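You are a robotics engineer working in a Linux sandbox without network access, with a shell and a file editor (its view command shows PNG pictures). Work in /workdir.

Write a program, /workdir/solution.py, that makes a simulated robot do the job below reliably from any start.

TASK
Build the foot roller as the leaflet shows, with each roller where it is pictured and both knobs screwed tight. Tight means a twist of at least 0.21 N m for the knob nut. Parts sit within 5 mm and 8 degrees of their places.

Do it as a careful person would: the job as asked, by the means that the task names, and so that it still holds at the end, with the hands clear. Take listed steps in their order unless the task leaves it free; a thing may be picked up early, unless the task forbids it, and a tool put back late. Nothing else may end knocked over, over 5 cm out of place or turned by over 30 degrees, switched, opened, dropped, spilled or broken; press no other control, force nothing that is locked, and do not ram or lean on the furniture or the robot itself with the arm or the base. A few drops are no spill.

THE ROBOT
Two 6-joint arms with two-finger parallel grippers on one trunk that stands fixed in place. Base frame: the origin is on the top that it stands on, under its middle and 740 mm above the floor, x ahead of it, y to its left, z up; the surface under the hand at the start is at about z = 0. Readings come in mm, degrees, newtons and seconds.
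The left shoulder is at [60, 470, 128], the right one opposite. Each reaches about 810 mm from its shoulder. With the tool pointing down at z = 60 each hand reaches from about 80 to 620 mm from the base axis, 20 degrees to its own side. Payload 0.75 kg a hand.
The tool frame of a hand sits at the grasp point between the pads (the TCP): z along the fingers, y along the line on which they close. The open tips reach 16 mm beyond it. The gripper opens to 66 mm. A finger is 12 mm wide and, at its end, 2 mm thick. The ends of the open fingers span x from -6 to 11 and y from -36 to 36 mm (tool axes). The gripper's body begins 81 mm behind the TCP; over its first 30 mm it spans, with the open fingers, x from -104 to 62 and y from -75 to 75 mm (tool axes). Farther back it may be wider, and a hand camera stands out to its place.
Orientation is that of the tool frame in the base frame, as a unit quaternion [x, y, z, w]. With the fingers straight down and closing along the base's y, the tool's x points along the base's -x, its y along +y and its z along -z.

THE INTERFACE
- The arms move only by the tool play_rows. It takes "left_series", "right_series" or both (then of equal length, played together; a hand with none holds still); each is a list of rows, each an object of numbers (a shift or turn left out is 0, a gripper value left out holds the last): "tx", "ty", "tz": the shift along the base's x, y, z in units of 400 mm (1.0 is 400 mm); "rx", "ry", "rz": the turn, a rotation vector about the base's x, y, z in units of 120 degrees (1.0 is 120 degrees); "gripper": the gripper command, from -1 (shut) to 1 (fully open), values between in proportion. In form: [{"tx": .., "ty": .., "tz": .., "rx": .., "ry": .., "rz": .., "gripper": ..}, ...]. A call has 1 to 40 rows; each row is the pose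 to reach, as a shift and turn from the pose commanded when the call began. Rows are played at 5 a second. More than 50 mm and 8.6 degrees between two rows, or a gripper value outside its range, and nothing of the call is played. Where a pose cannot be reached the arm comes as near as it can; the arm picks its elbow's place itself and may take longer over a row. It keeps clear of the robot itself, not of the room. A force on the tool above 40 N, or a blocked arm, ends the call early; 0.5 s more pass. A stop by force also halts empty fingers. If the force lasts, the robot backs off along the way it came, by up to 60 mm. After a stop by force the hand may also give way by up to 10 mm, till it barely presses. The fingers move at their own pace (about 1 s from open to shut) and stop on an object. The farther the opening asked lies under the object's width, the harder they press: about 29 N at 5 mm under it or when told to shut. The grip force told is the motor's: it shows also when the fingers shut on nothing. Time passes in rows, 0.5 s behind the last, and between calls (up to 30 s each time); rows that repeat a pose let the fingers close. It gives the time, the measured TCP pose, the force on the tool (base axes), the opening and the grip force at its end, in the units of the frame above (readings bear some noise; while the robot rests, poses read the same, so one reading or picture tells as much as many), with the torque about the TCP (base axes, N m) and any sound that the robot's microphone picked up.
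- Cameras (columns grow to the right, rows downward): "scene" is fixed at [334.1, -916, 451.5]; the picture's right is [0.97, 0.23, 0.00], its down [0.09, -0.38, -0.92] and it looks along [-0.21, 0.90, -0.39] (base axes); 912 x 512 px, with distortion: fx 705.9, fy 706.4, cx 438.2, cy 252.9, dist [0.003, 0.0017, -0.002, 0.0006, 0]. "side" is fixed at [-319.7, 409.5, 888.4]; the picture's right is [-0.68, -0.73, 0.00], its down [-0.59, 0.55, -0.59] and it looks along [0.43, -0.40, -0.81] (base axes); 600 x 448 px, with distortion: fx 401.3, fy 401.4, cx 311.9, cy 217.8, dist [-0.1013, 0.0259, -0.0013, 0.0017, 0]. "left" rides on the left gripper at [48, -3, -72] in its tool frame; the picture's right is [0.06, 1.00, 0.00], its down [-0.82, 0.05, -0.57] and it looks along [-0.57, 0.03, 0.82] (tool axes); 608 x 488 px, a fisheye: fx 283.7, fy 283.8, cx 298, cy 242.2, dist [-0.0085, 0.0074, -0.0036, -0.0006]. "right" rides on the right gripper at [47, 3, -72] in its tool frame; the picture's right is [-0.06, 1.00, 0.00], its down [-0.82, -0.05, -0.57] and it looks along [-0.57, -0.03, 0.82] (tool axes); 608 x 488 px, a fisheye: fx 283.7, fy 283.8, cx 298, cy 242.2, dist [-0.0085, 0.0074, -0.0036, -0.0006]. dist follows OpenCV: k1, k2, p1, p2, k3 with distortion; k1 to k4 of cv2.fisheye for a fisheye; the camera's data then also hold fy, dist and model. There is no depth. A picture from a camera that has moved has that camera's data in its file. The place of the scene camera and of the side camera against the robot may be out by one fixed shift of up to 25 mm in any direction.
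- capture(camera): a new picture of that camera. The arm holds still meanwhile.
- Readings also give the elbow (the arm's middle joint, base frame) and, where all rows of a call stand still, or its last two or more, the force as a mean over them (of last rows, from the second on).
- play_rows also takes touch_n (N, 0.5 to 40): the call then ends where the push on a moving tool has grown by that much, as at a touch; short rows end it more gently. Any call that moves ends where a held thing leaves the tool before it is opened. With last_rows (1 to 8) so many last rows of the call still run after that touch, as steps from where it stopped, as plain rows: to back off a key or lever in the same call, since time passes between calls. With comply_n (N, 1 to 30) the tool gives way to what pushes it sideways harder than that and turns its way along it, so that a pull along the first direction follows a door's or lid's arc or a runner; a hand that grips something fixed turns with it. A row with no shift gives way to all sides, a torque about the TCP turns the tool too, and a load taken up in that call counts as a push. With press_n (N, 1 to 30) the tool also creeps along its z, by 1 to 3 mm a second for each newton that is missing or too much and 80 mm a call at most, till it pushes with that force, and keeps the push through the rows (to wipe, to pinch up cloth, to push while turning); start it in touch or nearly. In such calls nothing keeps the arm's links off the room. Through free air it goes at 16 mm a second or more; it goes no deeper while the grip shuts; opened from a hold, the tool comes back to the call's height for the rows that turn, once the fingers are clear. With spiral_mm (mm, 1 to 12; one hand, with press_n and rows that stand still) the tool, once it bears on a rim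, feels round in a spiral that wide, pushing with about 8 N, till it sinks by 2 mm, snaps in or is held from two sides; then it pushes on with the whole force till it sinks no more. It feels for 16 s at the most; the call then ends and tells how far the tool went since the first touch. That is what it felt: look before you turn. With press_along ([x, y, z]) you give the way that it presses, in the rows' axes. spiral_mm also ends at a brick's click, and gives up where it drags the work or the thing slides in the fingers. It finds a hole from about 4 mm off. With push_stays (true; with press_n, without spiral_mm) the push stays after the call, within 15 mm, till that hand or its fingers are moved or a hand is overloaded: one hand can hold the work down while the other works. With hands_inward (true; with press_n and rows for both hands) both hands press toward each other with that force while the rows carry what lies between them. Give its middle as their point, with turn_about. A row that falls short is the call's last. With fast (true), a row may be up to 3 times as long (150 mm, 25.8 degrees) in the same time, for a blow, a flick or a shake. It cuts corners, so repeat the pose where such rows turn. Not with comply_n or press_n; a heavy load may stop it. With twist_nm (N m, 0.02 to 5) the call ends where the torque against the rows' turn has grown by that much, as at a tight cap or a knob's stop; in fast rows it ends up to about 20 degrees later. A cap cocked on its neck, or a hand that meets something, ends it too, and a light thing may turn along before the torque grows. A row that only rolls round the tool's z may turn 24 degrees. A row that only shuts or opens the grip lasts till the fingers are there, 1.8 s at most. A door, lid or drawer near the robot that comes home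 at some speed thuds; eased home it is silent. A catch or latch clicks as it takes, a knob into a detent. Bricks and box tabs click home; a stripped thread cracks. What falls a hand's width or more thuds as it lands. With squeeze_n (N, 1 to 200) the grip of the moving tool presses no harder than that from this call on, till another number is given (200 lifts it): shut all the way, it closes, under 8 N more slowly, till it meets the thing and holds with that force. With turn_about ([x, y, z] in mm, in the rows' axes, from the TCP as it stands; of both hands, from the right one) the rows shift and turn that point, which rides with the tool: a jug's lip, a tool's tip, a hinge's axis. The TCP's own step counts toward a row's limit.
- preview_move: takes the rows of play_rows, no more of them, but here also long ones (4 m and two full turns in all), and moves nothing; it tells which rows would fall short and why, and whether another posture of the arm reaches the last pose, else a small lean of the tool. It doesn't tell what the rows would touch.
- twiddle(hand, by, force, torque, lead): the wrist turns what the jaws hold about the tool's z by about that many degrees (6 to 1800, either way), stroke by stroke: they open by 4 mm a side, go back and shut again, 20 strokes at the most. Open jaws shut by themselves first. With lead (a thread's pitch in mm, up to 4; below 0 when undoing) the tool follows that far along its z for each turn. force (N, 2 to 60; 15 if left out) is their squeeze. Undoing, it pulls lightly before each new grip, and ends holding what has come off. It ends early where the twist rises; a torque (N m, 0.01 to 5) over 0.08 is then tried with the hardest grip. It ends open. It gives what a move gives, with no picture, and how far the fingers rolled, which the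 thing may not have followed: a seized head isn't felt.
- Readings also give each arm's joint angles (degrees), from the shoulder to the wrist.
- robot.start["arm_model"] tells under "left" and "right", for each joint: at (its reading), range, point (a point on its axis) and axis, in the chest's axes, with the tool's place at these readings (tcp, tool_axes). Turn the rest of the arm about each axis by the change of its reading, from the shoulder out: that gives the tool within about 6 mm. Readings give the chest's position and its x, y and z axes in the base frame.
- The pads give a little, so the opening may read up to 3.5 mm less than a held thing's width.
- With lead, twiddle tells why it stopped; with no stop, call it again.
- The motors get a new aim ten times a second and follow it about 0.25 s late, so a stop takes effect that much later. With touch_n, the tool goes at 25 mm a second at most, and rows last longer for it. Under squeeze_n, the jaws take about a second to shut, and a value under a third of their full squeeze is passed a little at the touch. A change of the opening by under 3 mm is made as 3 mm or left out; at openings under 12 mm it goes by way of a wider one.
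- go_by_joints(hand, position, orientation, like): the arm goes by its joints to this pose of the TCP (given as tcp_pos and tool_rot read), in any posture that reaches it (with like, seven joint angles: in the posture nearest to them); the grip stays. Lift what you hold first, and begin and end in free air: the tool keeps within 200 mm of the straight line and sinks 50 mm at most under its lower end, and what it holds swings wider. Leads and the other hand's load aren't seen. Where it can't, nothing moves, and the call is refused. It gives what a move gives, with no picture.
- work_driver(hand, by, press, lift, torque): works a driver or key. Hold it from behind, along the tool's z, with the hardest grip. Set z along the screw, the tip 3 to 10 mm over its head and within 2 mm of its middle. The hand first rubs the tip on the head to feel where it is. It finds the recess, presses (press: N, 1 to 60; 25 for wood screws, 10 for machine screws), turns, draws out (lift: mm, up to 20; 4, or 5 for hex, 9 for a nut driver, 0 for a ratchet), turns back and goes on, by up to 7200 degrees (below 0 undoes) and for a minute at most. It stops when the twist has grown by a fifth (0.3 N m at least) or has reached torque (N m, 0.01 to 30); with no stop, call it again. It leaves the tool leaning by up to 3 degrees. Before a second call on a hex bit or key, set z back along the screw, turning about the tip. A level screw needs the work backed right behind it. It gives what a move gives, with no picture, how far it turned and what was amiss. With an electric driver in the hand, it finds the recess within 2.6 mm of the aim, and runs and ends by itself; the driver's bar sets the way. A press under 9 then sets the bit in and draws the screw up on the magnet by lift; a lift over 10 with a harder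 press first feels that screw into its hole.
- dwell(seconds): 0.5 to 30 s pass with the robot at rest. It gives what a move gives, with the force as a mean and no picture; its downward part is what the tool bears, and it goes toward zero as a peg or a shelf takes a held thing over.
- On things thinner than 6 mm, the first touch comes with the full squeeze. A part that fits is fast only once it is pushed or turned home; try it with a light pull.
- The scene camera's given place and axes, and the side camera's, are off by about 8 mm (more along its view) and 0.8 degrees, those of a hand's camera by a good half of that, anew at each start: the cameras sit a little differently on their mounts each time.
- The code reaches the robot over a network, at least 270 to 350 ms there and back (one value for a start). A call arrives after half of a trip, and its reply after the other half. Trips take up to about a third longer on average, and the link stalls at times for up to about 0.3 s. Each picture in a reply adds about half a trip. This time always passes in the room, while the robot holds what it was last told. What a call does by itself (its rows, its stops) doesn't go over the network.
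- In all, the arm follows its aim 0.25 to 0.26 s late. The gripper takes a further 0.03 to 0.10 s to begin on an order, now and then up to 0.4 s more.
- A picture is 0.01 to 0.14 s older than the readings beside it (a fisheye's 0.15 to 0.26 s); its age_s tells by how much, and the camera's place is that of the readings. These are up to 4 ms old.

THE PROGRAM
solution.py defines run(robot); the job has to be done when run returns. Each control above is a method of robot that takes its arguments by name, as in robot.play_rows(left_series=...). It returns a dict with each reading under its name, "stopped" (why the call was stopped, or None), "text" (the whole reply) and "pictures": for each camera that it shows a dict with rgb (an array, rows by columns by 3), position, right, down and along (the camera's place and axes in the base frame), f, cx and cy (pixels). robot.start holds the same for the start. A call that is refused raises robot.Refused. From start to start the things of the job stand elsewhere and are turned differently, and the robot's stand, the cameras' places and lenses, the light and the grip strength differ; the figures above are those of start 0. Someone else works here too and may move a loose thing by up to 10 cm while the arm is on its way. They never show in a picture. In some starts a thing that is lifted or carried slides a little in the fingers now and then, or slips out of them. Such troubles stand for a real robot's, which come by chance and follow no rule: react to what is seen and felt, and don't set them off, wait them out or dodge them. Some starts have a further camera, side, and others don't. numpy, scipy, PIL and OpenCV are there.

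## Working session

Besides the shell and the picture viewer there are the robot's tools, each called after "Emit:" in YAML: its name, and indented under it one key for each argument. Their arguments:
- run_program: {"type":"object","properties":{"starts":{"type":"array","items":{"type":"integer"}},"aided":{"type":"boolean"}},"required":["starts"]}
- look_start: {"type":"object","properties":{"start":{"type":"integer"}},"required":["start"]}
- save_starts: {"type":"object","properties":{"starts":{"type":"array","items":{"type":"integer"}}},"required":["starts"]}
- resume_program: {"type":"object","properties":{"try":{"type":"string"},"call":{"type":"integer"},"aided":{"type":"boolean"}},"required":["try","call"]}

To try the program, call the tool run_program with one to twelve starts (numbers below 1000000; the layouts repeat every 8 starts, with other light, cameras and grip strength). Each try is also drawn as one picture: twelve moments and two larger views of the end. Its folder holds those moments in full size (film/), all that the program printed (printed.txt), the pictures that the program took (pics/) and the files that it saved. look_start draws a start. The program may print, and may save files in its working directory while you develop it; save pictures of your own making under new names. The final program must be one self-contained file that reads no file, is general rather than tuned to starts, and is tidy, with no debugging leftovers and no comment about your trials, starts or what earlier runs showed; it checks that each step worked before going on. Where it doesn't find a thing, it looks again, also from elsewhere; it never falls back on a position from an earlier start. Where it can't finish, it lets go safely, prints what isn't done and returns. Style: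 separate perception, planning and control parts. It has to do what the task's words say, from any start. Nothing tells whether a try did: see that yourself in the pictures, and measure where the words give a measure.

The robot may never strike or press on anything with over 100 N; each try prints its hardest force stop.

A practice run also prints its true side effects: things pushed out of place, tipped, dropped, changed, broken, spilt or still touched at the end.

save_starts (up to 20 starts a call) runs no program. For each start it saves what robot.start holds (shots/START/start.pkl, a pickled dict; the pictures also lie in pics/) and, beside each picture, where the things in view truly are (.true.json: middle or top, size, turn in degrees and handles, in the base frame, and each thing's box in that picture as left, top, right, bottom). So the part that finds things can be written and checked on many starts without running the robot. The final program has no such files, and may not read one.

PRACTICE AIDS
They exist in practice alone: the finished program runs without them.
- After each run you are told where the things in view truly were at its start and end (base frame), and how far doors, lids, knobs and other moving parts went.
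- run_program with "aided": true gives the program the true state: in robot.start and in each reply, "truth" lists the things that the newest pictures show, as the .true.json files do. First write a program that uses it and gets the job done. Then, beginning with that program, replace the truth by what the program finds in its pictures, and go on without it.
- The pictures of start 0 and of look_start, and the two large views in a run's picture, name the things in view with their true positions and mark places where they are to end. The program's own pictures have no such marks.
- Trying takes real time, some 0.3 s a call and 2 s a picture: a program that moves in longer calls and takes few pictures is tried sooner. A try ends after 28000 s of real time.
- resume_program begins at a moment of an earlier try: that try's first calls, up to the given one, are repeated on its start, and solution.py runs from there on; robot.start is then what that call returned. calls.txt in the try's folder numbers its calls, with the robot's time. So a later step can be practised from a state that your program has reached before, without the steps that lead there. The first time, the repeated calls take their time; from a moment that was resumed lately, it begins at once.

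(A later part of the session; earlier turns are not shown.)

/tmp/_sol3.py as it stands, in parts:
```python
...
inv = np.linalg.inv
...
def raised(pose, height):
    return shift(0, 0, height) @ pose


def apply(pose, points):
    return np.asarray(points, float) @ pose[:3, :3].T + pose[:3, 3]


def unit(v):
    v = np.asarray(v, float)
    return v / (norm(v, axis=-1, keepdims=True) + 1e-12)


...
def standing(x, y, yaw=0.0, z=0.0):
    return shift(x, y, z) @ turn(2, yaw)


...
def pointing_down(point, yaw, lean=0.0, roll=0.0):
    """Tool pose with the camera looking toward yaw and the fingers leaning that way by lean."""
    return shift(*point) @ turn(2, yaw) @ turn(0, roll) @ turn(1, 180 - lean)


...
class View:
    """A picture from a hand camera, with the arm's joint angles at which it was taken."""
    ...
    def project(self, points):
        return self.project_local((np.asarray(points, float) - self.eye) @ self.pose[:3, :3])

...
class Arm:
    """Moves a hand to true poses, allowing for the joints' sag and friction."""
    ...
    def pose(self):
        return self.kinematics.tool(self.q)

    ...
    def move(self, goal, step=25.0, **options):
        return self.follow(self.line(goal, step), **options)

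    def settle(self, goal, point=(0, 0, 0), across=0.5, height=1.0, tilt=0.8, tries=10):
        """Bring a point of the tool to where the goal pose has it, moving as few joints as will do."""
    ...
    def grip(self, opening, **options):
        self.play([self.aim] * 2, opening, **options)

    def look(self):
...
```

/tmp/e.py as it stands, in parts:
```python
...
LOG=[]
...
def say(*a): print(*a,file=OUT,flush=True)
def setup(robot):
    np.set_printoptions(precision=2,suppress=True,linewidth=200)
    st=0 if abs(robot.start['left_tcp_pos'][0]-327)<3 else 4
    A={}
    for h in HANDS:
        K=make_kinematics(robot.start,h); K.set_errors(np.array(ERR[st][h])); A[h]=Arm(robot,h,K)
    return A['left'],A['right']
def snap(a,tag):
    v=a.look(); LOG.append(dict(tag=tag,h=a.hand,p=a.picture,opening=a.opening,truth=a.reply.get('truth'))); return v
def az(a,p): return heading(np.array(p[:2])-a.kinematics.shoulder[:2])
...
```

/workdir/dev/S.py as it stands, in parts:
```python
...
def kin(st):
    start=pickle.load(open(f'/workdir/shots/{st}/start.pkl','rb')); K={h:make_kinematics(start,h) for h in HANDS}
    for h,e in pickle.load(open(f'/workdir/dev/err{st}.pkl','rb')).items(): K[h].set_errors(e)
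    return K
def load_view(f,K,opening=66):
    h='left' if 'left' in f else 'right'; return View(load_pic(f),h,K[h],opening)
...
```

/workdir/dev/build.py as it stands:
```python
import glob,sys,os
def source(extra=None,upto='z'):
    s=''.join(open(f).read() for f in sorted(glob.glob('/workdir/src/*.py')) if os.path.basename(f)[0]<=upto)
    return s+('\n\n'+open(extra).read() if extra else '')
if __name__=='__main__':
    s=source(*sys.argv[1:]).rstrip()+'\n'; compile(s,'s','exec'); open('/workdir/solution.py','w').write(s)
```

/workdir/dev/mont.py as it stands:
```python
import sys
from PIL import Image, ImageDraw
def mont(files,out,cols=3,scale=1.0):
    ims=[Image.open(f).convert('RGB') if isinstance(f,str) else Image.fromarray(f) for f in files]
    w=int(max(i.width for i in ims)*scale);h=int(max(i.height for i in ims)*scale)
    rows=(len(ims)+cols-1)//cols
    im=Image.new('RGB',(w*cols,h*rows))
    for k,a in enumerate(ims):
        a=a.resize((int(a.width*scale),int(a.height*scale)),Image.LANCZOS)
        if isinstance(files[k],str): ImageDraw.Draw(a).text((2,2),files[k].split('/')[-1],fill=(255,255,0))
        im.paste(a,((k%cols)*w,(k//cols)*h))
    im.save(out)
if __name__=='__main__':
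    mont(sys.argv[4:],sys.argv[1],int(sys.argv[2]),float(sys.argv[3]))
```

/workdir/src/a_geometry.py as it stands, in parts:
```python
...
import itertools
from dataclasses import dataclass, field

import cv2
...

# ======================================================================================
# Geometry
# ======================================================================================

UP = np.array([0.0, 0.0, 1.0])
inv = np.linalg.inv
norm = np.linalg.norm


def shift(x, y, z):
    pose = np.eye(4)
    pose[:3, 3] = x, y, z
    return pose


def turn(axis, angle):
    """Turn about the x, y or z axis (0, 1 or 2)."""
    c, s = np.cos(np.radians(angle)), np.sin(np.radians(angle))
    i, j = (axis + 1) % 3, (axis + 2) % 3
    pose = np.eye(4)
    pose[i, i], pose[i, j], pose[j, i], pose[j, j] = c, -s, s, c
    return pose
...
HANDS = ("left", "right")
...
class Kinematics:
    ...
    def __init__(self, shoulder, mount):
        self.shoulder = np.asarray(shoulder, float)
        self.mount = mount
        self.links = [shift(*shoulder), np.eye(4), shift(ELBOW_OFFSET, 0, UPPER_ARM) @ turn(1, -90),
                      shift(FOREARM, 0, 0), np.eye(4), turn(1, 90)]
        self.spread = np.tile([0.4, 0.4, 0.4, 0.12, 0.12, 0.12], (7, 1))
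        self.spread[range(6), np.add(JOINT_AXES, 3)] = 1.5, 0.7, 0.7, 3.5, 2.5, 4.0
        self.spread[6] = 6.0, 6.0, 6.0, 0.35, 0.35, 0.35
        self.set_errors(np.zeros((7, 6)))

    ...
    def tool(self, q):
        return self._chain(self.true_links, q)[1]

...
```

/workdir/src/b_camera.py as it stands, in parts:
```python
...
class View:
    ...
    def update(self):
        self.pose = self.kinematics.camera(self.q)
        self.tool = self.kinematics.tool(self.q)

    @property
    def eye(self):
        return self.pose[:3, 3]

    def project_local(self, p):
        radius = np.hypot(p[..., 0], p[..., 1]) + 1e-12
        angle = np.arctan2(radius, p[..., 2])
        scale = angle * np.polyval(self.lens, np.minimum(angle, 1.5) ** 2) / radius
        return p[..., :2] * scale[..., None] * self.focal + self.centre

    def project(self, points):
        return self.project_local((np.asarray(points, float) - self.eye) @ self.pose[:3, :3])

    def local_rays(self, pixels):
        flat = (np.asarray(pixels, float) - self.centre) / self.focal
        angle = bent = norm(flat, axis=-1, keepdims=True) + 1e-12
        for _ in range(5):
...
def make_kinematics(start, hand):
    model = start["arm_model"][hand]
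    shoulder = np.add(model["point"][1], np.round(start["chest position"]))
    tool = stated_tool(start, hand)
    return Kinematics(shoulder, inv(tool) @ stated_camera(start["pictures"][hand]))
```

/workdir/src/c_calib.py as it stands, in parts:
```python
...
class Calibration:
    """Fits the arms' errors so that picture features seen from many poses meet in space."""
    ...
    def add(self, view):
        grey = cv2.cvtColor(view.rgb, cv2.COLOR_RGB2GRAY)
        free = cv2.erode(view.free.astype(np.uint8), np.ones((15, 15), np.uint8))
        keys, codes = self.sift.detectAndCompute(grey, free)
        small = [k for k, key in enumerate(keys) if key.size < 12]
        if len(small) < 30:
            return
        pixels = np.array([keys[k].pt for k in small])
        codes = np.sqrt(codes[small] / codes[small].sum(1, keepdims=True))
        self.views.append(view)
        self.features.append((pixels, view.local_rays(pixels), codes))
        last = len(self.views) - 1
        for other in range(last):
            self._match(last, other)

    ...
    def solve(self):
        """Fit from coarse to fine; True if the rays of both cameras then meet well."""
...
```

View /tmp/m.png

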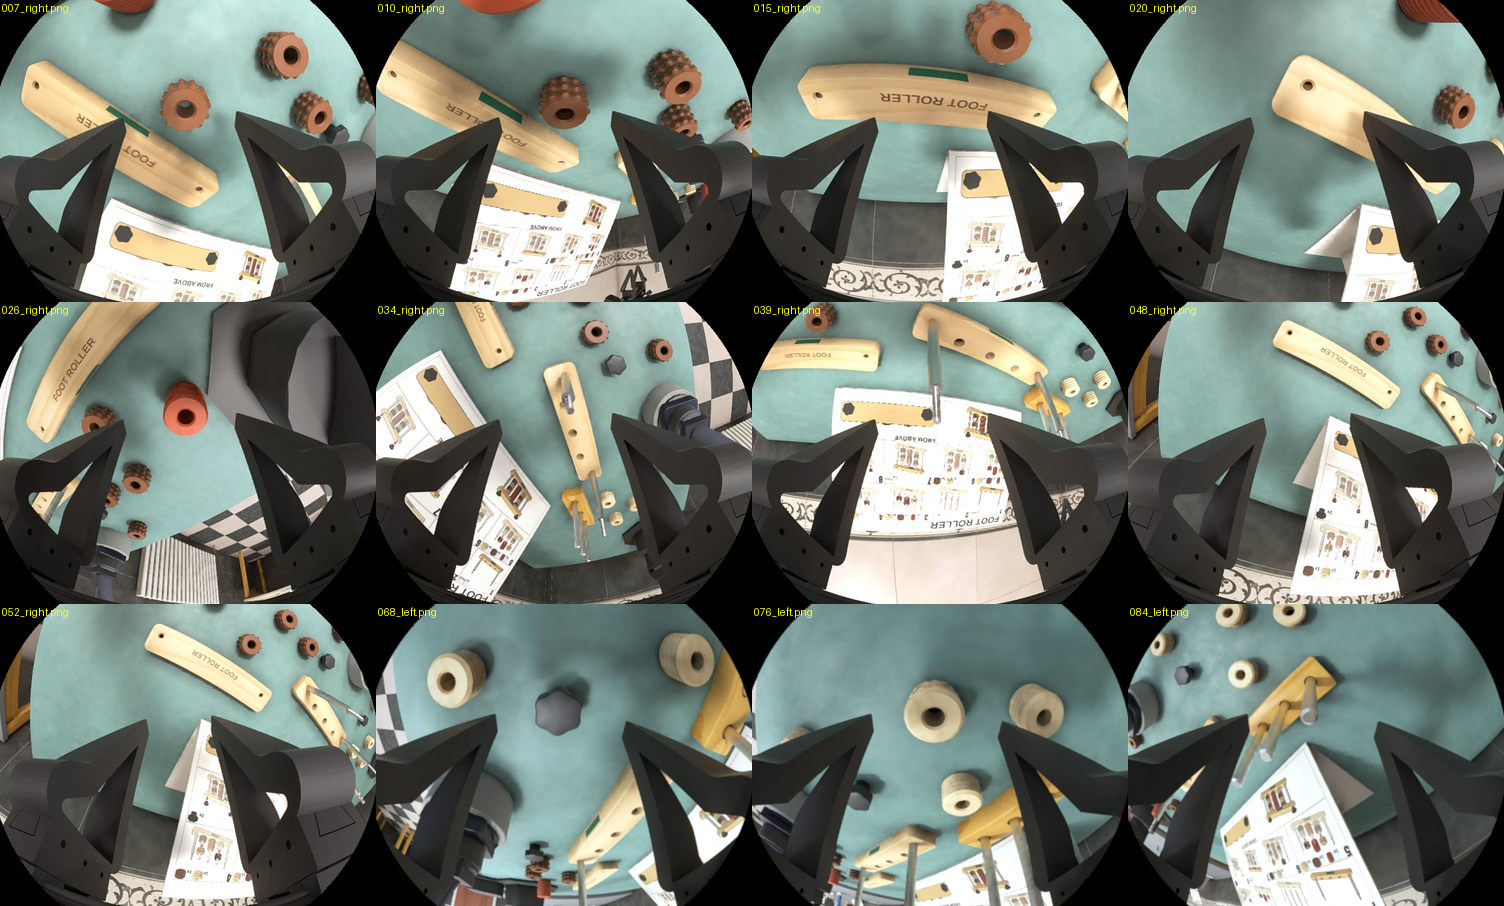

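```bash
cd /workdir/dev; cat >> exp_head.py <<'E'

OFF={'left':np.array([-1.,-1,0]),'right':np.array([-4.5,3,0])}
def rep(a,tag):
    r=a.reply; say(tag,a.hand,'t',r['time_s'],'pos',a.pose[:3,3],'F',a.force,'op',a.opening,'ff',r[a.hand+'_finger_force'],'stop',r['stopped'],[l for l in r['text'].split('\n') if 'ound' in l or 'hear' in l])
def over(a,p,yaw,z):
    c=a.pose
    if c[2,3]<z-5: a.move(raised(c,z-c[2,3]))
    a.move(pointing_down([p[0],p[1],max(z,min(c[2,3],300))],yaw))
def at(a,p,z,yaw,lean=0): return pointing_down(np.r_[p[0],p[1],z]+OFF[a.hand],yaw,lean)
def done(): pickle.dump([{k:v for k,v in e.items()} for e in LOG],open('log.pkl','wb'))
E
cat exp_head.py - > /tmp/e.py <<'E'
def run(robot):
    L,R=setup(robot)
    F=standing(173,-23,-96)
    try:
        for k,(p,hx) in enumerate([((241,144),46),((243,190),0),((246,236),-46)]):
            a=L; y=az(a,p)
            over(a,p,y,250); a.grip(34)
            a.move(at(a,p,175,y)); a.settle(at(a,p,175,y),across=1,height=3); snap(a,'axle pre')
            a.move(at(a,p,126,y),step=12); a.settle(at(a,p,126,y),across=1,height=2); snap(a,'axle at')
            a.grip(0); rep(a,'gripped'); snap(a,'axle held')
            if k==0: say(a.reply['text'])
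            a.move(at(a,p,160,y),step=6,lead=1); rep(a,'lifted')
            h=apply(F,[hx,8,0]); y=az(a,h)
            over(a,h,y,300); snap(a,'axle high')
            a.move(at(a,h,150,y)); a.settle(at(a,h,148,y),point=(0,0,120)); snap(a,'axle above'); rep(a,'above')
            a.move(at(a,h,136,y),step=3,lead=1); rep(a,'in1'); snap(a,'axle in1')
            a.move(at(a,h,126,y),step=3,lead=1); rep(a,'in2'); snap(a,'axle in2')
            a.grip(30); rep(a,'released'); snap(a,'axle rel')
            a.move(at(a,h,200,y)); snap(a,'axle after')
        for a,p,hx,H,zlow in [(L,(170,184),-46,27,100),(L,(43,339),0,54,100),(R,(166,-262),46,27,140)]:
            y=az(a,p)
            over(a,p,y,230); a.grip(56)
            a.move(at(a,p,H+35,y)); snap(a,'roller pre')
            a.move(at(a,p,H-5,y),step=12); a.settle(at(a,p,H-5,y),across=1,height=2); snap(a,'roller at')
            a.grip(0); rep(a,'gripped'); snap(a,'roller held')
            h=apply(F,[hx,8,0]); y=-96 if a is L else 84
            over(a,h,y,240); snap(a,'roller high')
            z=141+H-5
            a.move(at(a,h,z+25,y)); snap(a,'roller 25')
            a.move(at(a,h,z+7,y)); a.settle(at(a,h,z+6,y),point=(0,0,H-5)); snap(a,'roller above'); rep(a,'above')
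            a.move(at(a,h,z-8,y),step=3,lead=1); rep(a,'in1'); snap(a,'roller in1')
            a.move(at(a,h,zlow,y),step=8,lead=1); rep(a,'in2'); snap(a,'roller in2')
            a.grip(46); rep(a,'released'); snap(a,'roller rel')
            a.move(at(a,h,200,y)); snap(a,'roller after')
            if H==54: a.move(pointing_down([200,300,240],-50))
    finally: done()
E
python3 build.py /tmp/e.py
```

```text
(no output)
```

Emit:
run_program:
  starts: [0]
  aided: true

```text
start 0: the program crashed; ended at 21 s after 11 calls; force stops 0; side effects: fr axle is still touched; picture: runs/007_start0/film.png
truly, at the start (base frame, mm): roller frame middle [173.0, -23.0, 82.0], turned -96.0 degrees; axle middle [246.0, 236.0, 73.0], turned -93.0 degrees; axle middle [243.0, 190.0, 73.0], turned -93.0 degrees; axle middle [241.0, 144.0, 73.0], turned -93.0 degrees; ribbed roller middle [10.0, 141.0, 14.0], turned -88.0 degrees; knobbed roller middle [-3.0, -111.0, 14.0], turned -110.0 degrees; knobbed roller middle [82.0, -229.0, 14.0], turned -119.0 degrees; ribbed roller middle [102.0, 240.0, 14.0], turned -54.0 degrees; ribbed roller middle [170.0, 184.0, 14.0], turned -79.0 degrees; knobbed roller middle [92.0, -164.0, 14.0], turned -81.0 degrees; knobbed roller middle [166.0, -262.0, 14.0], turned -77.0 degrees; ribbed roller middle [164.0, 285.0, 14.0], turned -89.0 degrees; long roller middle [43.0, 339.0, 27.0], turned -101.0 degrees; long roller middle [114.0, -348.0, 27.0], turned -71.0 degrees; top cheek middle [232.0, -293.0, 10.0], turned -92.0 degrees; knob nut middle [85.0, 124.0, 13.0], turned -99.0 degrees
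truly, at the end (base frame, mm): roller frame middle [173.0, -23.0, 82.0], turned -96.0 degrees; axle middle [246.0, 236.0, 73.0], turned -93.0 degrees; axle middle [243.0, 190.0, 73.0], turned -93.0 degrees; axle middle [241.0, 145.0, 249.0], turned -94.0 degrees; ribbed roller middle [10.0, 141.0, 14.0], turned -88.0 degrees; knobbed roller middle [-3.0, -111.0, 14.0], turned -110.0 degrees; knobbed roller middle [82.0, -229.0, 14.0], turned -119.0 degrees; ribbed roller middle [102.0, 240.0, 14.0], turned -54.0 degrees; ribbed roller middle [170.0, 184.0, 14.0], turned -79.0 degrees; knobbed roller middle [92.0, -164.0, 14.0], turned -81.0 degrees; knobbed roller middle [166.0, -262.0, 14.0], turned -77.0 degrees; ribbed roller middle [164.0, 285.0, 14.0], turned -89.0 degrees; long roller middle [43.0, 339.0, 27.0], turned -101.0 degrees; long roller middle [114.0, -348.0, 27.0], turned -71.0 degrees; top cheek middle [232.0, -293.0, 10.0], turned -92.0 degrees; knob nut middle [85.0, 124.0, 13.0], turned -99.0 degrees
Traceback (most recent call last):
  File "solution.py", line 578, in run
    over(a,h,y,300); snap(a,'axle high')
    ~~~~^^^^^^^^^^^
  File "solution.py", line 562, in over
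    a.move(pointing_down([p[0],p[1],max(z,min(c[2,3],300))],yaw))
    ~~~~~~^^^^^^^^^^^^^^^^^^^^^^^^^^^^^^^^^^^^^^^^^^^^^^^^^^^^^^^
  File "solution.py", line 490, in move
    return self.follow(self.line(goal, step), **options)
                       ~~~~~~~~~^^^^^^^^^^^^
  File "solution.py", line 486, in line
    raise Trouble("the way is out of reach")
<run_path>.Trouble: the way is out of reach
```

```bash
cd /workdir/dev; tail -12 exp_head.py | cut -c1-150; cat ../runs/007_start0/out.txt | cut -c1-300 | head -30; ls /tmp/e.py
python3 - <<'E'
import json,glob,numpy as np
for s in range(8):
    th={}
    for f in glob.glob(f'/workdir/shots/{s}/pics/*.true.json'):
        for t in json.load(open(f))['things']: th[(t['name'],tuple(t['centre']))]=t
    o={}
    for (n,c),t in th.items(): o.setdefault(n.split()[0] if n!='knob nut' else 'nut',[]).append((int(c[0]),int(c[1]))+((int(t['yaw']),) if n in('roller frame','top cheek') else ()))
    print(s,str(o).replace(' ',''))
E
```

```text
    v=a.look(); LOG.append(dict(tag=tag,h=a.hand,p=a.picture,opening=a.opening,truth=a.reply.get('truth'))); return v
def az(a,p): return heading(np.array(p[:2])-a.kinematics.shoulder[:2])

OFF={'left':np.array([-1.,-1,0]),'right':np.array([-4.5,3,0])}
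def rep(a,tag):
    r=a.reply; say(tag,a.hand,'t',r['time_s'],'pos',a.pose[:3,3],'F',a.force,'op',a.opening,'ff',r[a.hand+'_finger_force'],'stop',r['stopped'],[l for 
def over(a,p,yaw,z):
    c=a.pose
    if c[2,3]<z-5: a.move(raised(c,z-c[2,3]))
    a.move(pointing_down([p[0],p[1],max(z,min(c[2,3],300))],yaw))
def at(a,p,z,yaw,lean=0): return pointing_down(np.r_[p[0],p[1],z]+OFF[a.hand],yaw,lean)
def done(): pickle.dump([{k:v for k,v in e.items()} for e in LOG],open('log.pkl','wb'))
gripped left t 14.7 pos [240.62 142.85 124.23] F [-0.3 -0.3  8.1] op 10.6 ff 28.8 stop None []
time_s: 14.7
left_tcp_pos: [241.7, 146.0, 123.8]
left_tool_rot: [0.507, 0.862, -0.001, -0.011]
left_force: [-0.3, -0.3, 8.1]
left_mean force: [0.08, -0.21, 4.94]
left_torque: [0.08, 0.02, -0.03]
left_opening: 10.6
left_finger_force: 28.8
left_joint angles: [60.3, 6.1, 0.0, 102.7, 0.7, 72.3, -0.9]
left_elbow: [105.0, 391.1, 420.2]
right_tcp_pos: [396.0, -471.1, 237.7]
right_tool_rot: [0.0, 1.0, 0.001, -0.005]
right_force: [0.1, 0.4, 0.0]
right_mean force: [0.17, 0.14, 0.14]
right_torque: [-0.01, 0.01, 0.03]
right_opening: 66.0
right_finger_force: 0.0
right_joint angles: [-0.2, -4.0, 0.0, 92.9, 0.1, 91.8, -0.2]
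right_elbow: [98.2, -470.0, 431.1]
left joints allow a turn about the tool's z of: [170.0, -170.0]
chest position: [-0.1, -0.1, 128.1]
chest axes: [[1.0, 0.0, 0.0001], [0.0, 1.0, 0.0], [-0.0001, 0.0, 1.0]]
lifted left t 18.2 pos [240.94 143.95 159.3 ] F [-0.5 -0.5 -2.2] op 10.6 ff 28.9 stop None []
/tmp/e.py
0 {'roller':[(173,-23,-96)],'axle':[(246,236),(243,190),(241,144)],'ribbed':[(10,141),(102,240),(170,184),(164,285)],'knobbed':[(-3,-111),(82,-229),(92,-164),(166,-262)],'long':[(43,339),(114,-348)],'top':[(232,-293,-92)],'nut':[(85,124)]}
1 {'roller':[(189,16,-87)],'axle':[(237,339),(231,294),(225,248)],'ribbed':[(78,128),(-8,230),(262,82),(75,195)],'knobbed':[(-2,-149),(35,-233),(94,-118),(145,-241)],'long':[(140,319),(169,-348)],'top':[(273,-295,-109)],'nut':[(113,-35)]}
2 {'roller':[(165,-18,97)],'axle':[(71,-320),(70,-274),(69,-228)],'ribbed':[(256,-167),(270,-236),(3,-165),(181,-266)],'knobbed':[(289,87),(223,136),(145,189),(171,262)],'long':[(150,-343),(176,360)],'top':[(52,199,102)],'nut':[(243,-98)]}
3 {'roller':[(158,7,-111)],'axle':[(365,258),(342,218),(319,178)],'ribbed':[(58,176),(84,286),(232,171),(146,269)],'knobbed':[(26,-177),(104,-277),(93,-185),(166,-213)],'long':[(221,367),(71,-347)],'top':[(263,-290,-97)],'nut':[(52,96)]}
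4 {'roller':[(188,21,-86)],'axle':[(363,259),(337,222),(310,184)],'ribbed':[(26,184),(30,258),(295,55),(214,207)],'knobbed':[(87,-109),(63,-186),(151,-177),(157,-253)],'long':[(157,360),(149,-368)],'top':[(231,-260,-94)],'nut':[(73,116)]}
5 {'roller':[(170,-9,100)],'axle':[(-20,-223),(-11,-178),(-1,-133)],'ribbed':[(252,-128),(204,-226),(69,-107),(81,-271)],'knobbed':[(235,187),(331,193),(152,159),(139,232)],'long':[(261,-329),(236,313)],'top':[(-2,230,75)],'nut':[(282,-63)]}
6 {'roller':[(183,72,-91)],'axle':[(267,389),(266,343),(266,297)],'ribbed':[(-22,168),(76,345),(163,231),(185,296)],'knobbed':[(100,23),(91,-107),(175,-93),(166,-174)],'long':[(234,458),(58,-243)],'top':[(262,-185,-86)],'nut':[(58,155)]}
7 {'roller':[(194,5,-92)],'axle':[(286,194),(287,148),(288,102)],'ribbed':[(34,199),(64,278),(112,155),(177,229)],'knobbed':[(50,-114),(51,-253),(289,-62),(158,-214)],'long':[(250,354),(70,-322)],'top':[(248,-280,-94)],'nut':[(27,93)]}
```

```bash
cd /workdir/dev; python3 - <<'E'
s=open('exp_head.py').read()
s=s.replace("def over(a,p,yaw,z):","def over(a,p,yaw,z,lean=0):").replace("max(z,min(c[2,3],300))],yaw))","z],yaw,lean))")
open('exp_head.py','w').write(s)
E
cat exp_head.py - > /tmp/e.py <<'E'
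def run(robot):
    L,R=setup(robot)
    F=standing(173,-23,-96)
    try:
        for k,(p,hx,ln) in enumerate([((241,144),46,33),((243,190),0,25),((246,236),-46,15)]):
            a=L; y=az(a,p)
            over(a,p,y,250,ln); a.grip(34)
            a.move(at(a,p,175,y,ln)); a.settle(at(a,p,175,y,ln),across=1,height=3); snap(a,'axle pre')
            a.move(at(a,p,126,y,ln),step=12); a.settle(at(a,p,126,y,ln),across=1,height=2); snap(a,'axle at')
            a.grip(0); rep(a,'gripped'); snap(a,'axle held')
            tip=apply(inv(a.pose),a.pose[:3,3]-[0,0,120])
            a.move(at(a,p,160,y,ln),step=6,lead=1); rep(a,'lifted')
            h=apply(F,[hx,8,0]); y=az(a,h)
            over(a,h,y,295,ln); snap(a,'axle high')
            a.move(at(a,h,152,y,ln)); a.settle(at(a,h,148,y,ln),point=tip); snap(a,'axle above'); rep(a,'above')
            a.move(at(a,h,136,y,ln),step=3,lead=1); rep(a,'in1'); snap(a,'axle in1')
            a.move(at(a,h,126,y,ln),step=3,lead=1); rep(a,'in2'); snap(a,'axle in2')
            a.grip(30); rep(a,'released'); snap(a,'axle rel')
            a.move(at(a,h,200,y,ln)); snap(a,'axle after')
        for a,p,hx,H,zlow,ln in [(L,(170,184),-46,27,120,0),(L,(43,339),0,54,130,10),(R,(166,-262),46,27,140,20)]:
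            y=az(a,p)
            over(a,p,y,230,ln); a.grip(56)
            a.move(at(a,p,H+35,y,ln)); snap(a,'roller pre')
            a.move(at(a,p,H-5,y,ln),step=12); a.settle(at(a,p,H-5,y,ln),across=1,height=2); snap(a,'roller at')
            a.grip(0); rep(a,'gripped'); snap(a,'roller held')
            tip=apply(inv(a.pose),a.pose[:3,3]-[0,0,H-5])
            h=apply(F,[hx,8,0]); y=-96 if a is L else 84
            over(a,h,y,230,ln); snap(a,'roller high')
            z=141+H-5
            a.move(at(a,h,z+25,y,ln)); snap(a,'roller 25')
            a.move(at(a,h,z+7,y,ln)); a.settle(at(a,h,z+6,y,ln),point=tip); snap(a,'roller above'); rep(a,'above')
            a.move(at(a,h,z-8,y,ln),step=3,lead=1); rep(a,'in1'); snap(a,'roller in1')
            a.move(at(a,h,zlow,y,ln),step=8,lead=1); rep(a,'in2'); snap(a,'roller in2')
            a.grip(46); rep(a,'released'); snap(a,'roller rel')
            a.move(at(a,h,200,y,ln)); snap(a,'roller after')
            if H==54: a.move(pointing_down([200,300,240],-50))
    finally: done()
E
python3 build.py /tmp/e.py
```

```text
(no output)
```

Emit:
run_program:
  starts: [0]
  aided: true

```text
start 0: the program ran to its end; ended at 292 s after 186 calls; force stops 0; side effects: none; picture: runs/008_start0/film.png
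truly, at the start (base frame, mm): roller frame middle [173.0, -23.0, 82.0], turned -96.0 degrees; axle middle [246.0, 236.0, 73.0], turned -93.0 degrees; axle middle [243.0, 190.0, 73.0], turned -93.0 degrees; axle middle [241.0, 144.0, 73.0], turned -93.0 degrees; ribbed roller middle [10.0, 141.0, 14.0], turned -88.0 degrees; knobbed roller middle [-3.0, -111.0, 14.0], turned -110.0 degrees; knobbed roller middle [82.0, -229.0, 14.0], turned -119.0 degrees; ribbed roller middle [102.0, 240.0, 14.0], turned -54.0 degrees; ribbed roller middle [170.0, 184.0, 14.0], turned -79.0 degrees; knobbed roller middle [92.0, -164.0, 14.0], turned -81.0 degrees; knobbed roller middle [166.0, -262.0, 14.0], turned -77.0 degrees; ribbed roller middle [164.0, 285.0, 14.0], turned -89.0 degrees; long roller middle [43.0, 339.0, 27.0], turned -101.0 degrees; long roller middle [114.0, -348.0, 27.0], turned -71.0 degrees; top cheek middle [232.0, -293.0, 10.0], turned -92.0 degrees; knob nut middle [85.0, 124.0, 13.0], turned -99.0 degrees
truly, at the end (base frame, mm): roller frame middle [173.0, -23.0, 82.0], turned -96.0 degrees; axle middle [188.0, 24.0, 88.0], turned -107.0 degrees; axle middle [297.0, 5.0, 6.0], turned 172.0 degrees; axle middle [172.0, -150.0, 23.0], turned 14.0 degrees; ribbed roller middle [10.0, 141.0, 14.0], turned -88.0 degrees; knobbed roller middle [-3.0, -111.0, 14.0], turned -110.0 degrees; knobbed roller middle [82.0, -229.0, 14.0], turned -119.0 degrees; ribbed roller middle [102.0, 240.0, 14.0], turned -54.0 degrees; ribbed roller middle [189.0, 21.0, 34.0], turned -103.0 degrees; knobbed roller middle [92.0, -164.0, 14.0], turned -81.0 degrees; knobbed roller middle [174.0, -43.0, 34.0], turned -51.0 degrees; ribbed roller middle [164.0, 285.0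, 14.0], turned -89.0 degrees; long roller middle [39.0, 344.0, 27.0], turned -91.0 degrees; long roller middle [114.0, -348.0, 27.0], turned -71.0 degrees; top cheek middle [232.0, -293.0, 10.0], turned -92.0 degrees; knob nut middle [85.0, 124.0, 13.0], turned -99.0 degrees
```

```bash
cd /workdir/dev; cut -c1-200 ../runs/008_start0/out.txt; python3 - <<'E'
from S import *
L=pickle.load(open('../runs/008_start0/log.pkl','rb'))
for i,e in enumerate(L[:27]):
    print(i,e['tag'],[(t['centre'],t['tilt']) for t in (e['truth'] or []) if t['name'] in('axle',)])
mont([L[i]['p']['rgb'] for i in (0,1,2,3,4,6,8,12,13,15,21,22)],'/tmp/m.png',4,.62)
E
```

```text
gripped left t 17.5 pos [240.77 142.78 127.34] F [ 0.7 -2.3 -1. ] op 10.7 ff 29.1 stop None []
lifted left t 20.8 pos [240.4  142.82 159.81] F [ 0.4 -0.5 -3. ] op 10.7 ff 28.8 stop None []
above left t 33.1 pos [174.05 -72.37 148.26] F [-0.1  0.9 -0.1] op 10.6 ff 28.5 stop None []
in1 left t 36.1 pos [177.61 -73.38 142.06] F [-0.6 -0.7  8.4] op 10.6 ff 28.8 stop None []
in2 left t 39.5 pos [176.59 -75.66 141.55] F [ 1.3 -1.9 16.2] op 10.7 ff 29.0 stop None []
released left t 41.9 pos [175.14 -70.42 122.86] F [ 0.1 -1.   0.4] op 29.7 ff 0.2 stop None []
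gripped left t 59.2 pos [241.22 189.59 125.22] F [-0.8  1.   0.3] op 10.6 ff 29.0 stop None []
lifted left t 62.7 pos [242.36 190.68 159.78] F [-0.2 -0.4 -3.1] op 10.6 ff 29.3 stop None []
above left t 85.2 pos [178.68 -27.52 148.97] F [0.1 0.  0.9] op 10.6 ff 28.8 stop None []
in1 left t 88.2 pos [179.5  -26.98 139.77] F [-0.4 -1.3 10. ] op 10.6 ff 29.1 stop None []
in2 left t 91.5 pos [179.69 -28.19 139.58] F [ 0.5 -1.6 17.7] op 10.6 ff 29.0 stop None []
released left t 93.8 pos [179.52 -22.93 122.48] F [-0.5 -1.1  1.2] op 29.6 ff 0.0 stop None []
gripped left t 114.0 pos [245.03 235.5  125.34] F [-0.2  0.4  2.1] op 10.5 ff 28.9 stop None []
lifted left t 117.5 pos [244.69 235.65 160.12] F [-0.1  0.4 -1.9] op 10.6 ff 29.0 stop None []
above left t 130.8 pos [185.39  19.51 148.57] F [ 1.2 -0.4 16.4] op 10.7 ff 29.0 stop None []
in1 left t 133.9 pos [185.92  18.26 137.26] F [ 2.   0.6 15.6] op 10.7 ff 29.1 stop None []
in2 left t 137.0 pos [185.97  20.58 126.08] F [ 1.1  0.1 16.3] op 10.7 ff 28.2 stop None []
released left t 139.1 pos [183.59  24.1  108.79] F [0.4 0.1 0.7] op 29.7 ff 0.1 stop None []
gripped left t 157.9 pos [168.74 182.91  20.75] F [-0.7 -0.7  4.2] op 36.7 ff 28.8 stop None []
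above left t 170.2 pos [182.64  19.96 168.38] F [-1.   1.   0.2] op 36.7 ff 28.9 stop None []
in1 left t 173.3 pos [185.43  20.58 155.42] F [-0.1 -0.7  0.7] op 36.7 ff 29.3 stop None []
in2 left t 176.4 pos [186.01  21.35 121.07] F [-0.7  0.1  1. ] op 36.7 ff 28.5 stop None []
released left t 178.9 pos [186.31  21.24 120.27] F [ 0.1 -0.1  0.8] op 46.7 ff 0.0 stop None []
gripped left t 208.0 pos [ 39.95 338.77  65.5 ] F [0.5 1.4 5.1] op 32.8 ff 28.9 stop None []
above left t 227.7 pos [178.52 -25.82 195.96] F [ 1.2 -4.1  0.1] op 0.0 ff 22.2 stop None []
in1 left t 231.1 pos [179.89 -23.99 182.33] F [ 0.   4.  -1.1] op 0.0 ff 23.1 stop None []
in2 left t 234.7 pos [180.68 -24.3  129.15] F [-0.4 -1.2  0.2] op 0.0 ff 23.1 stop None []
released left t 237.1 pos [180.88 -24.01 128.24] F [-0.9  1.5  0.1] op 45.7 ff 0.1 stop None []
gripped right t 259.0 pos [ 160.83 -259.72   20.57] F [-0.2  0.5  5.7] op 36.7 ff 28.8 stop None []
above right t 280.7 pos [173.43 -67.19 168.66] F [ 0.7  1.3 -1.1] op 36.7 ff 28.8 stop None []
in1 right t 283.8 pos [171.18 -64.33 156.58] F [0.3 0.2 0.7] op 36.7 ff 28.7 stop None []
in2 right t 286.4 pos [172.03 -66.43 140.86] F [1.  0.7 1.6] op 36.7 ff 28.5 stop None []
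released right t 288.4 pos [171.63 -66.41 140.18] F [0.  0.  1.7] op 45.7 ff 0.1 stop None []
0 axle pre [([246.0, 236.0, 73.0], 0), ([243.0, 190.0, 73.0], 0), ([241.0, 144.0, 73.0], 0)]
1 axle at [([246.0, 236.0, 73.0], 0), ([243.0, 190.0, 73.0], 0), ([241.0, 144.0, 73.0], 0)]
2 axle held [([246.0, 236.0, 73.0], 0), ([243.0, 190.0, 73.0], 0), ([241.0, 144.0, 73.0], 0)]
3 axle high [([246.0, 236.0, 73.0], 0), ([243.0, 190.0, 73.0], 0), ([179.0, -68.0, 243.0], 1)]
4 axle above [([246.0, 236.0, 73.0], 0), ([243.0, 190.0, 73.0], 0), ([176.0, -71.0, 93.0], 1)]
5 axle in1 [([246.0, 236.0, 73.0], 0), ([243.0, 190.0, 73.0], 0), ([179.0, -72.0, 88.0], 1)]
6 axle in2 [([246.0, 236.0, 73.0], 0), ([243.0, 190.0, 73.0], 0), ([178.0, -74.0, 88.0], 3)]
7 axle rel [([246.0, 236.0, 73.0], 0), ([243.0, 190.0, 73.0], 0), ([176.0, -102.0, 77.0], 25)]
8 axle after [([246.0, 236.0, 73.0], 0), ([243.0, 190.0, 73.0], 0), ([176.0, -102.0, 77.0], 25)]
9 axle pre [([246.0, 236.0, 73.0], 0), ([243.0, 190.0, 73.0], 0), ([176.0, -102.0, 77.0], 25)]
10 axle at [([246.0, 236.0, 73.0], 0), ([243.0, 190.0, 73.0], 0), ([176.0, -102.0, 77.0], 25)]
11 axle held [([246.0, 236.0, 73.0], 0), ([243.0, 190.0, 73.0], 0), ([176.0, -102.0, 77.0], 25)]
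12 axle high [([246.0, 236.0, 73.0], 0), ([184.0, -26.0, 243.0], 0), ([176.0, -102.0, 77.0], 25)]
13 axle above [([246.0, 236.0, 73.0], 0), ([182.0, -29.0, 97.0], 1), ([176.0, -102.0, 77.0], 25)]
14 axle in1 [([246.0, 236.0, 73.0], 0), ([181.0, -29.0, 88.0], 1), ([176.0, -102.0, 77.0], 25)]
15 axle in2 [([246.0, 236.0, 73.0], 0), ([181.0, -30.0, 88.0], 1), ([176.0, -102.0, 77.0], 25)]
16 axle rel [([246.0, 236.0, 73.0], 0), ([297.0, 5.0, 6.0], 90), ([176.0, -103.0, 77.0], 25)]
17 axle after [([246.0, 236.0, 73.0], 0), ([297.0, 5.0, 6.0], 90), ([176.0, -103.0, 77.0], 25)]
18 axle pre [([246.0, 236.0, 73.0], 0), ([297.0, 5.0, 6.0], 90), ([176.0, -103.0, 77.0], 25)]
19 axle at [([246.0, 236.0, 73.0], 0), ([297.0, 5.0, 6.0], 90), ([176.0, -103.0, 77.0], 25)]
20 axle held [([246.0, 236.0, 73.0], 0), ([297.0, 5.0, 6.0], 90), ([176.0, -103.0, 77.0], 25)]
21 axle high [([189.0, 20.0, 215.0], 1), ([297.0, 5.0, 6.0], 90), ([176.0, -103.0, 77.0], 25)]
22 axle above [([189.0, 20.0, 88.0], 1), ([297.0, 5.0, 6.0], 90), ([176.0, -103.0, 77.0], 26)]
23 axle in1 [([188.0, 18.0, 88.0], 2), ([297.0, 5.0, 6.0], 90), ([176.0, -103.0, 77.0], 26)]
24 axle in2 [([188.0, 20.0, 88.0], 1), ([297.0, 5.0, 6.0], 90), ([176.0, -103.0, 77.0], 26)]
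25 axle rel [([190.0, 20.0, 88.0], 1), ([297.0, 5.0, 6.0], 90), ([176.0, -103.0, 76.0], 26)]
26 axle after [([189.0, 20.0, 88.0], 0), ([297.0, 5.0, 6.0], 90), ([176.0, -104.0, 76.0], 26)]
```

View /tmp/m.png

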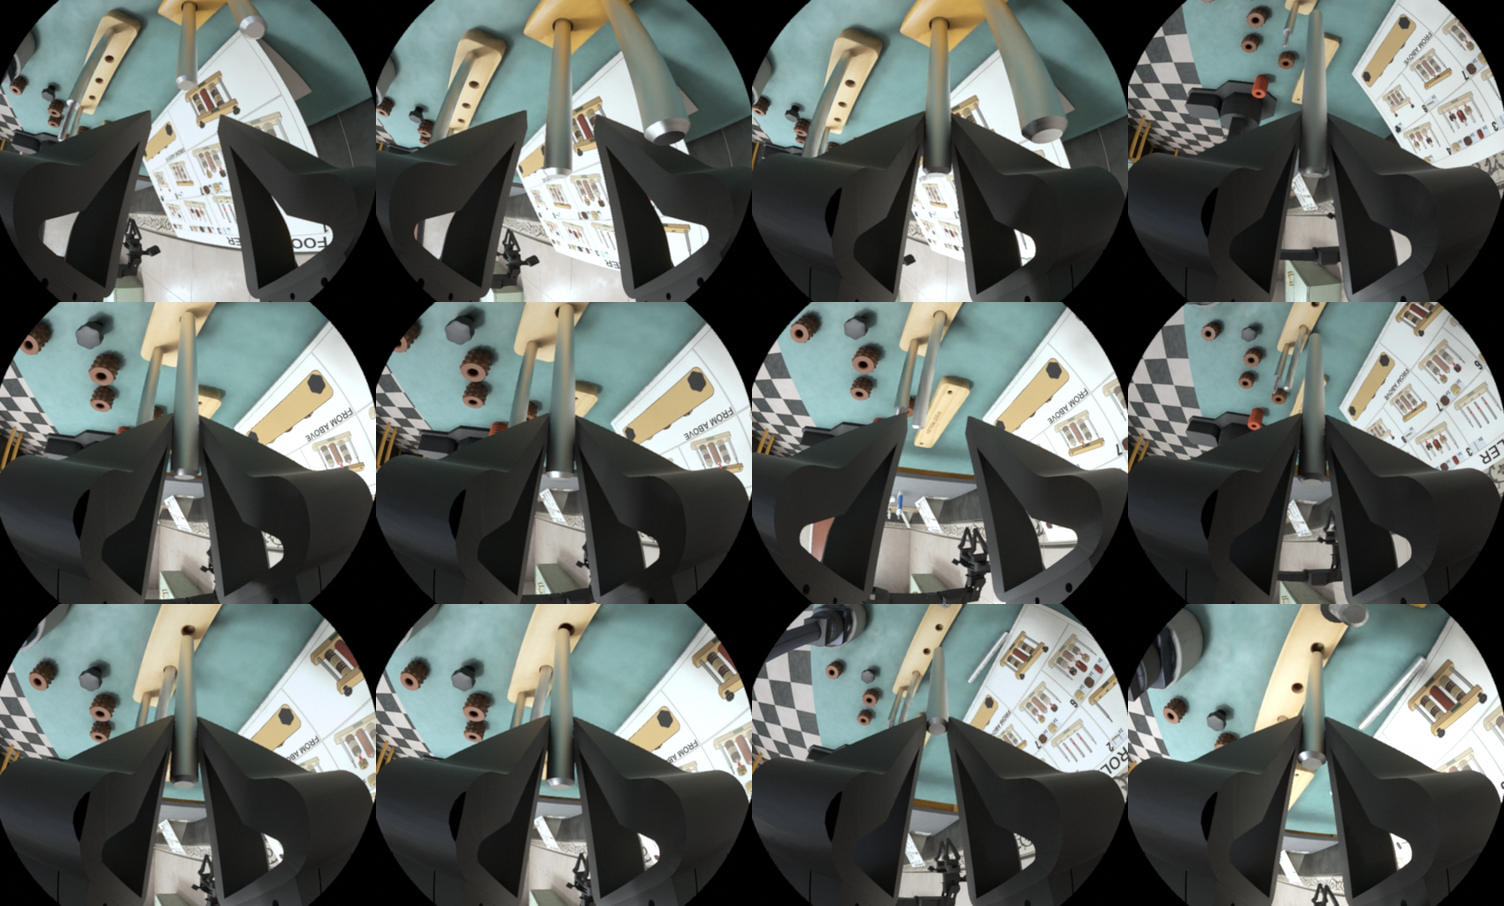

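```bash
cd /workdir/dev; python3 - <<'E'
from S import *
K=kin(0)
def hull3(view,pts,spacing=4):
    d=unit(pts-view.eye); ax=unit(d.mean(0)); r=unit(np.cross(ax,[.3,.5,.8])); dn=np.cross(ax,r)
    fl=np.c_[d@r,d@dn]/np.maximum(d@ax,.05)[:,None]
    c=pts[cv2.convexHull(fl.astype(np.float32),returnPoints=False)[:,0]]
    c=np.r_[c,c[:1]]
    return np.concatenate([np.linspace(a,b,12) for a,b in zip(c,c[1:])])
SEC=[[(16,-6,6,0,2),(-45,-20,23,0,14)],[(-28,-16,18,0,12),(-45,-22,26,0,28),(-81,-22,26,0,40)]]
ims=[]
L=pickle.load(open('../runs/008_start0/log.pkl','rb'))
vs=[load_view('../runs/005_start0/pics/039_right.png',K,66),load_view('../runs/005_start0/pics/076_left.png',K,66)]+[View(L[i]['p'],L[i]['h'],K[L[i]['h']],L[i]['opening']) for i in (0,2,29,46)]
for v in vs:
    im=(255*(v.rgb/255.)**.6).astype(np.uint8)
    for s in(-1,1):
        for sec,col in zip(SEC,[(255,0,0),(255,255,0)]):
            p=np.array([[x,s*(v.opening/2+t),z] for z,x0,x1,t0,t1 in sec for x in(x0,x1) for t in(t0,t1)])
            u=v.project(hull3(v,apply(v.tool,p)))
            cv2.polylines(im,[u.round().astype(np.int32)],True,col)
    ims.append(im)
mont(ims,'/tmp/m.png',3,.85)
E
```

```text
(no output)
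```

View /tmp/m.png

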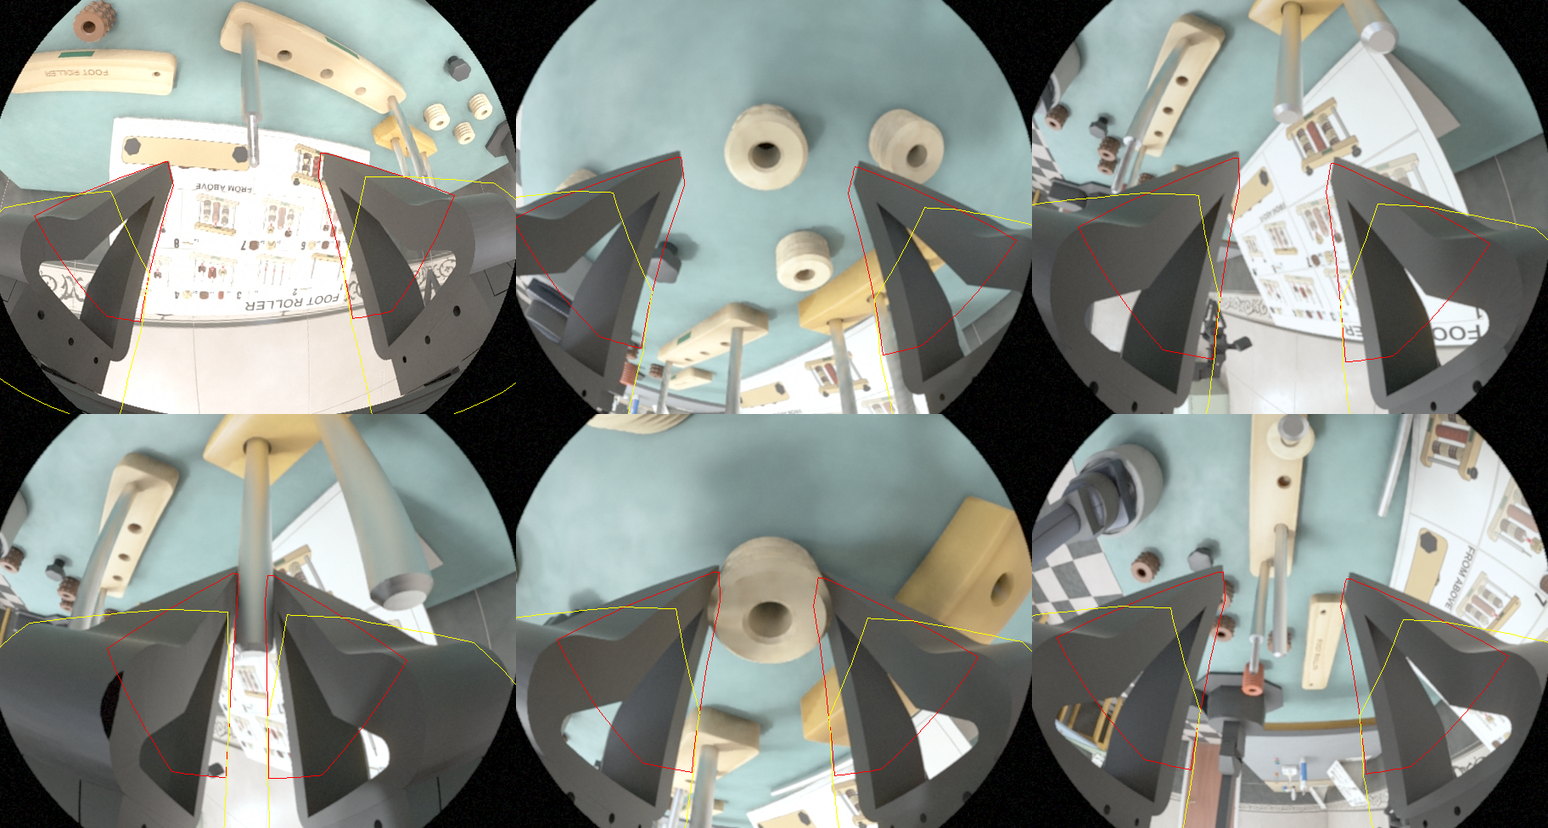

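```bash
cd /workdir/dev; python3 - <<'E'
p='../src/b_camera.py'; s=open(p).read()
s=s.replace('''# ======================================================================================


class View:''','''# ======================================================================================

# A finger as two convex parts, each given by sections (z, least x, most x, thickness) in tool axes.
FINGER = (((16, -6, 6, 2), (-45, -20, 23.5, 19)), ((-45, -22, 23.5, 45), (-81, -22, 26, 45)))
FIELD_OF_VIEW = 58.5


def silhouette(points, eye):
    """The corners, in order, of the outline of a convex set of points as seen from the eye."""
    rays = unit(points - eye)
    middle = unit(rays.max(0) + rays.min(0))
    side = unit(np.cross(middle, np.eye(3)[np.abs(middle).argmin()]))
    flat = rays @ np.c_[side, np.cross(middle, side)] / np.maximum(rays @ middle, 0.02)[:, None]
    return points[cv2.convexHull(flat.astype(np.float32), returnPoints=False)[:, 0]]


def disc(radius):
    return cv2.getStructuringElement(cv2.MORPH_ELLIPSE, (2 * radius + 1,) * 2)


class View:''')
s=s.replace('''        self.tool = self.kinematics.tool(self.q)
''','''        self.tool = self.kinematics.tool(self.q)
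        vars(self).pop("free", None)

    @cached_property
    def free(self):
        """Mask of the pixels that show the room rather than the fingers or the lens's rim."""
        mask = np.zeros(self.rgb.shape[:2], np.uint8)
        radius = int(np.radians(FIELD_OF_VIEW) * self.focal[0])
        cv2.circle(mask, self.centre.astype(int), radius, 1, -1)
        mask[:2] = mask[:, :2] = mask[:, -2:] = mask[-50:] = 0
        for side, sections in itertools.product((-1, 1), FINGER):
            corners = [(x, side * (self.opening / 2 + y), z)
                       for z, *span, thick in sections for x in span for y in (0, thick)]
            corners = silhouette(apply(self.tool, corners), self.eye)
            outline = np.linspace(corners, np.roll(corners, -1, axis=0), 8, axis=1).reshape(-1, 3)
            cv2.fillPoly(mask, [self.project(outline).round().astype(np.int32)], 0)
        return cv2.erode(mask, disc(3))
''')
open(p,'w').write(s)
p='../src/a_geometry.py'; s=open(p).read()
s=s.replace("from dataclasses import dataclass, field\n","from dataclasses import dataclass, field, replace\nfrom functools import cached_property\n")
s=s.replace("        self.spread[range(6)","        self.spread[0] = 2.0, 2.0, 0.4, 0.25, 0.25, 0.25\n        self.spread[range(6)")
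open(p,'w').write(s)
p='../src/c_calib.py'; s=open(p).read()
s=s.replace("cv2.erode(view.free.astype(np.uint8), np.ones((15, 15), np.uint8))","cv2.erode(view.free, disc(10))")
open(p,'w').write(s)
E
cat exp_head.py - > /tmp/e.py <<'E'
SURVEY=((260,10,270,40,-5,0),(320,35,255,-50,0,10),(330,55,255,100,0,0),(430,55,260,60,10,0),(480,72,255,10,25,0),(400,80,255,-50,0,-5),
(380,66,260,-110,0,0),(300,92,270,-45,5,-10),(190,100,255,30,-5,10),(200,62,280,0,-15,-8),(260,70,255,0,30,0),(330,62,320,0,10,0))
def run(robot):
    import time
    np.set_printoptions(precision=2,suppress=True,linewidth=200)
    K={h:make_kinematics(robot.start,h) for h in HANDS}; A={h:Arm(robot,h,K[h]) for h in HANDS}
    def P(h,r,azi,z,yaw,lean,roll):
        s=-np.sign(K[h].shoulder[1]); 
        return pointing_down(np.r_[K[h].shoulder[:2]+r*turn(2,s*azi)[:2,0],z],s*(azi+yaw),lean,s*roll)
    for h,a in A.items():
        if a.pose[2,3]<265: a.move(raised(a.pose,270-a.pose[2,3]))
        a.move(P(h,260,10,270,0,0,0))
    C=Calibration(K)
    for h,a in A.items():
        for s in SURVEY:
            a.move(P(h,*s),step=35,rest=3); C.add(a.look())
        a.move(P(h,260,10,270,0,0,0))
    t=time.process_time(); ok=C.solve()
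    say(ok,C.residual,time.process_time()-t)
    pickle.dump(dict(err={h:K[h].errors for h in HANDS},mount={h:K[h].mount for h in HANDS},sh={h:K[h].shoulder for h in HANDS},truth=robot.start.get('truth'),places=C.places),open('cal.pkl','wb'))
E
python3 build.py /tmp/e.py
```

```text
(no output)
```

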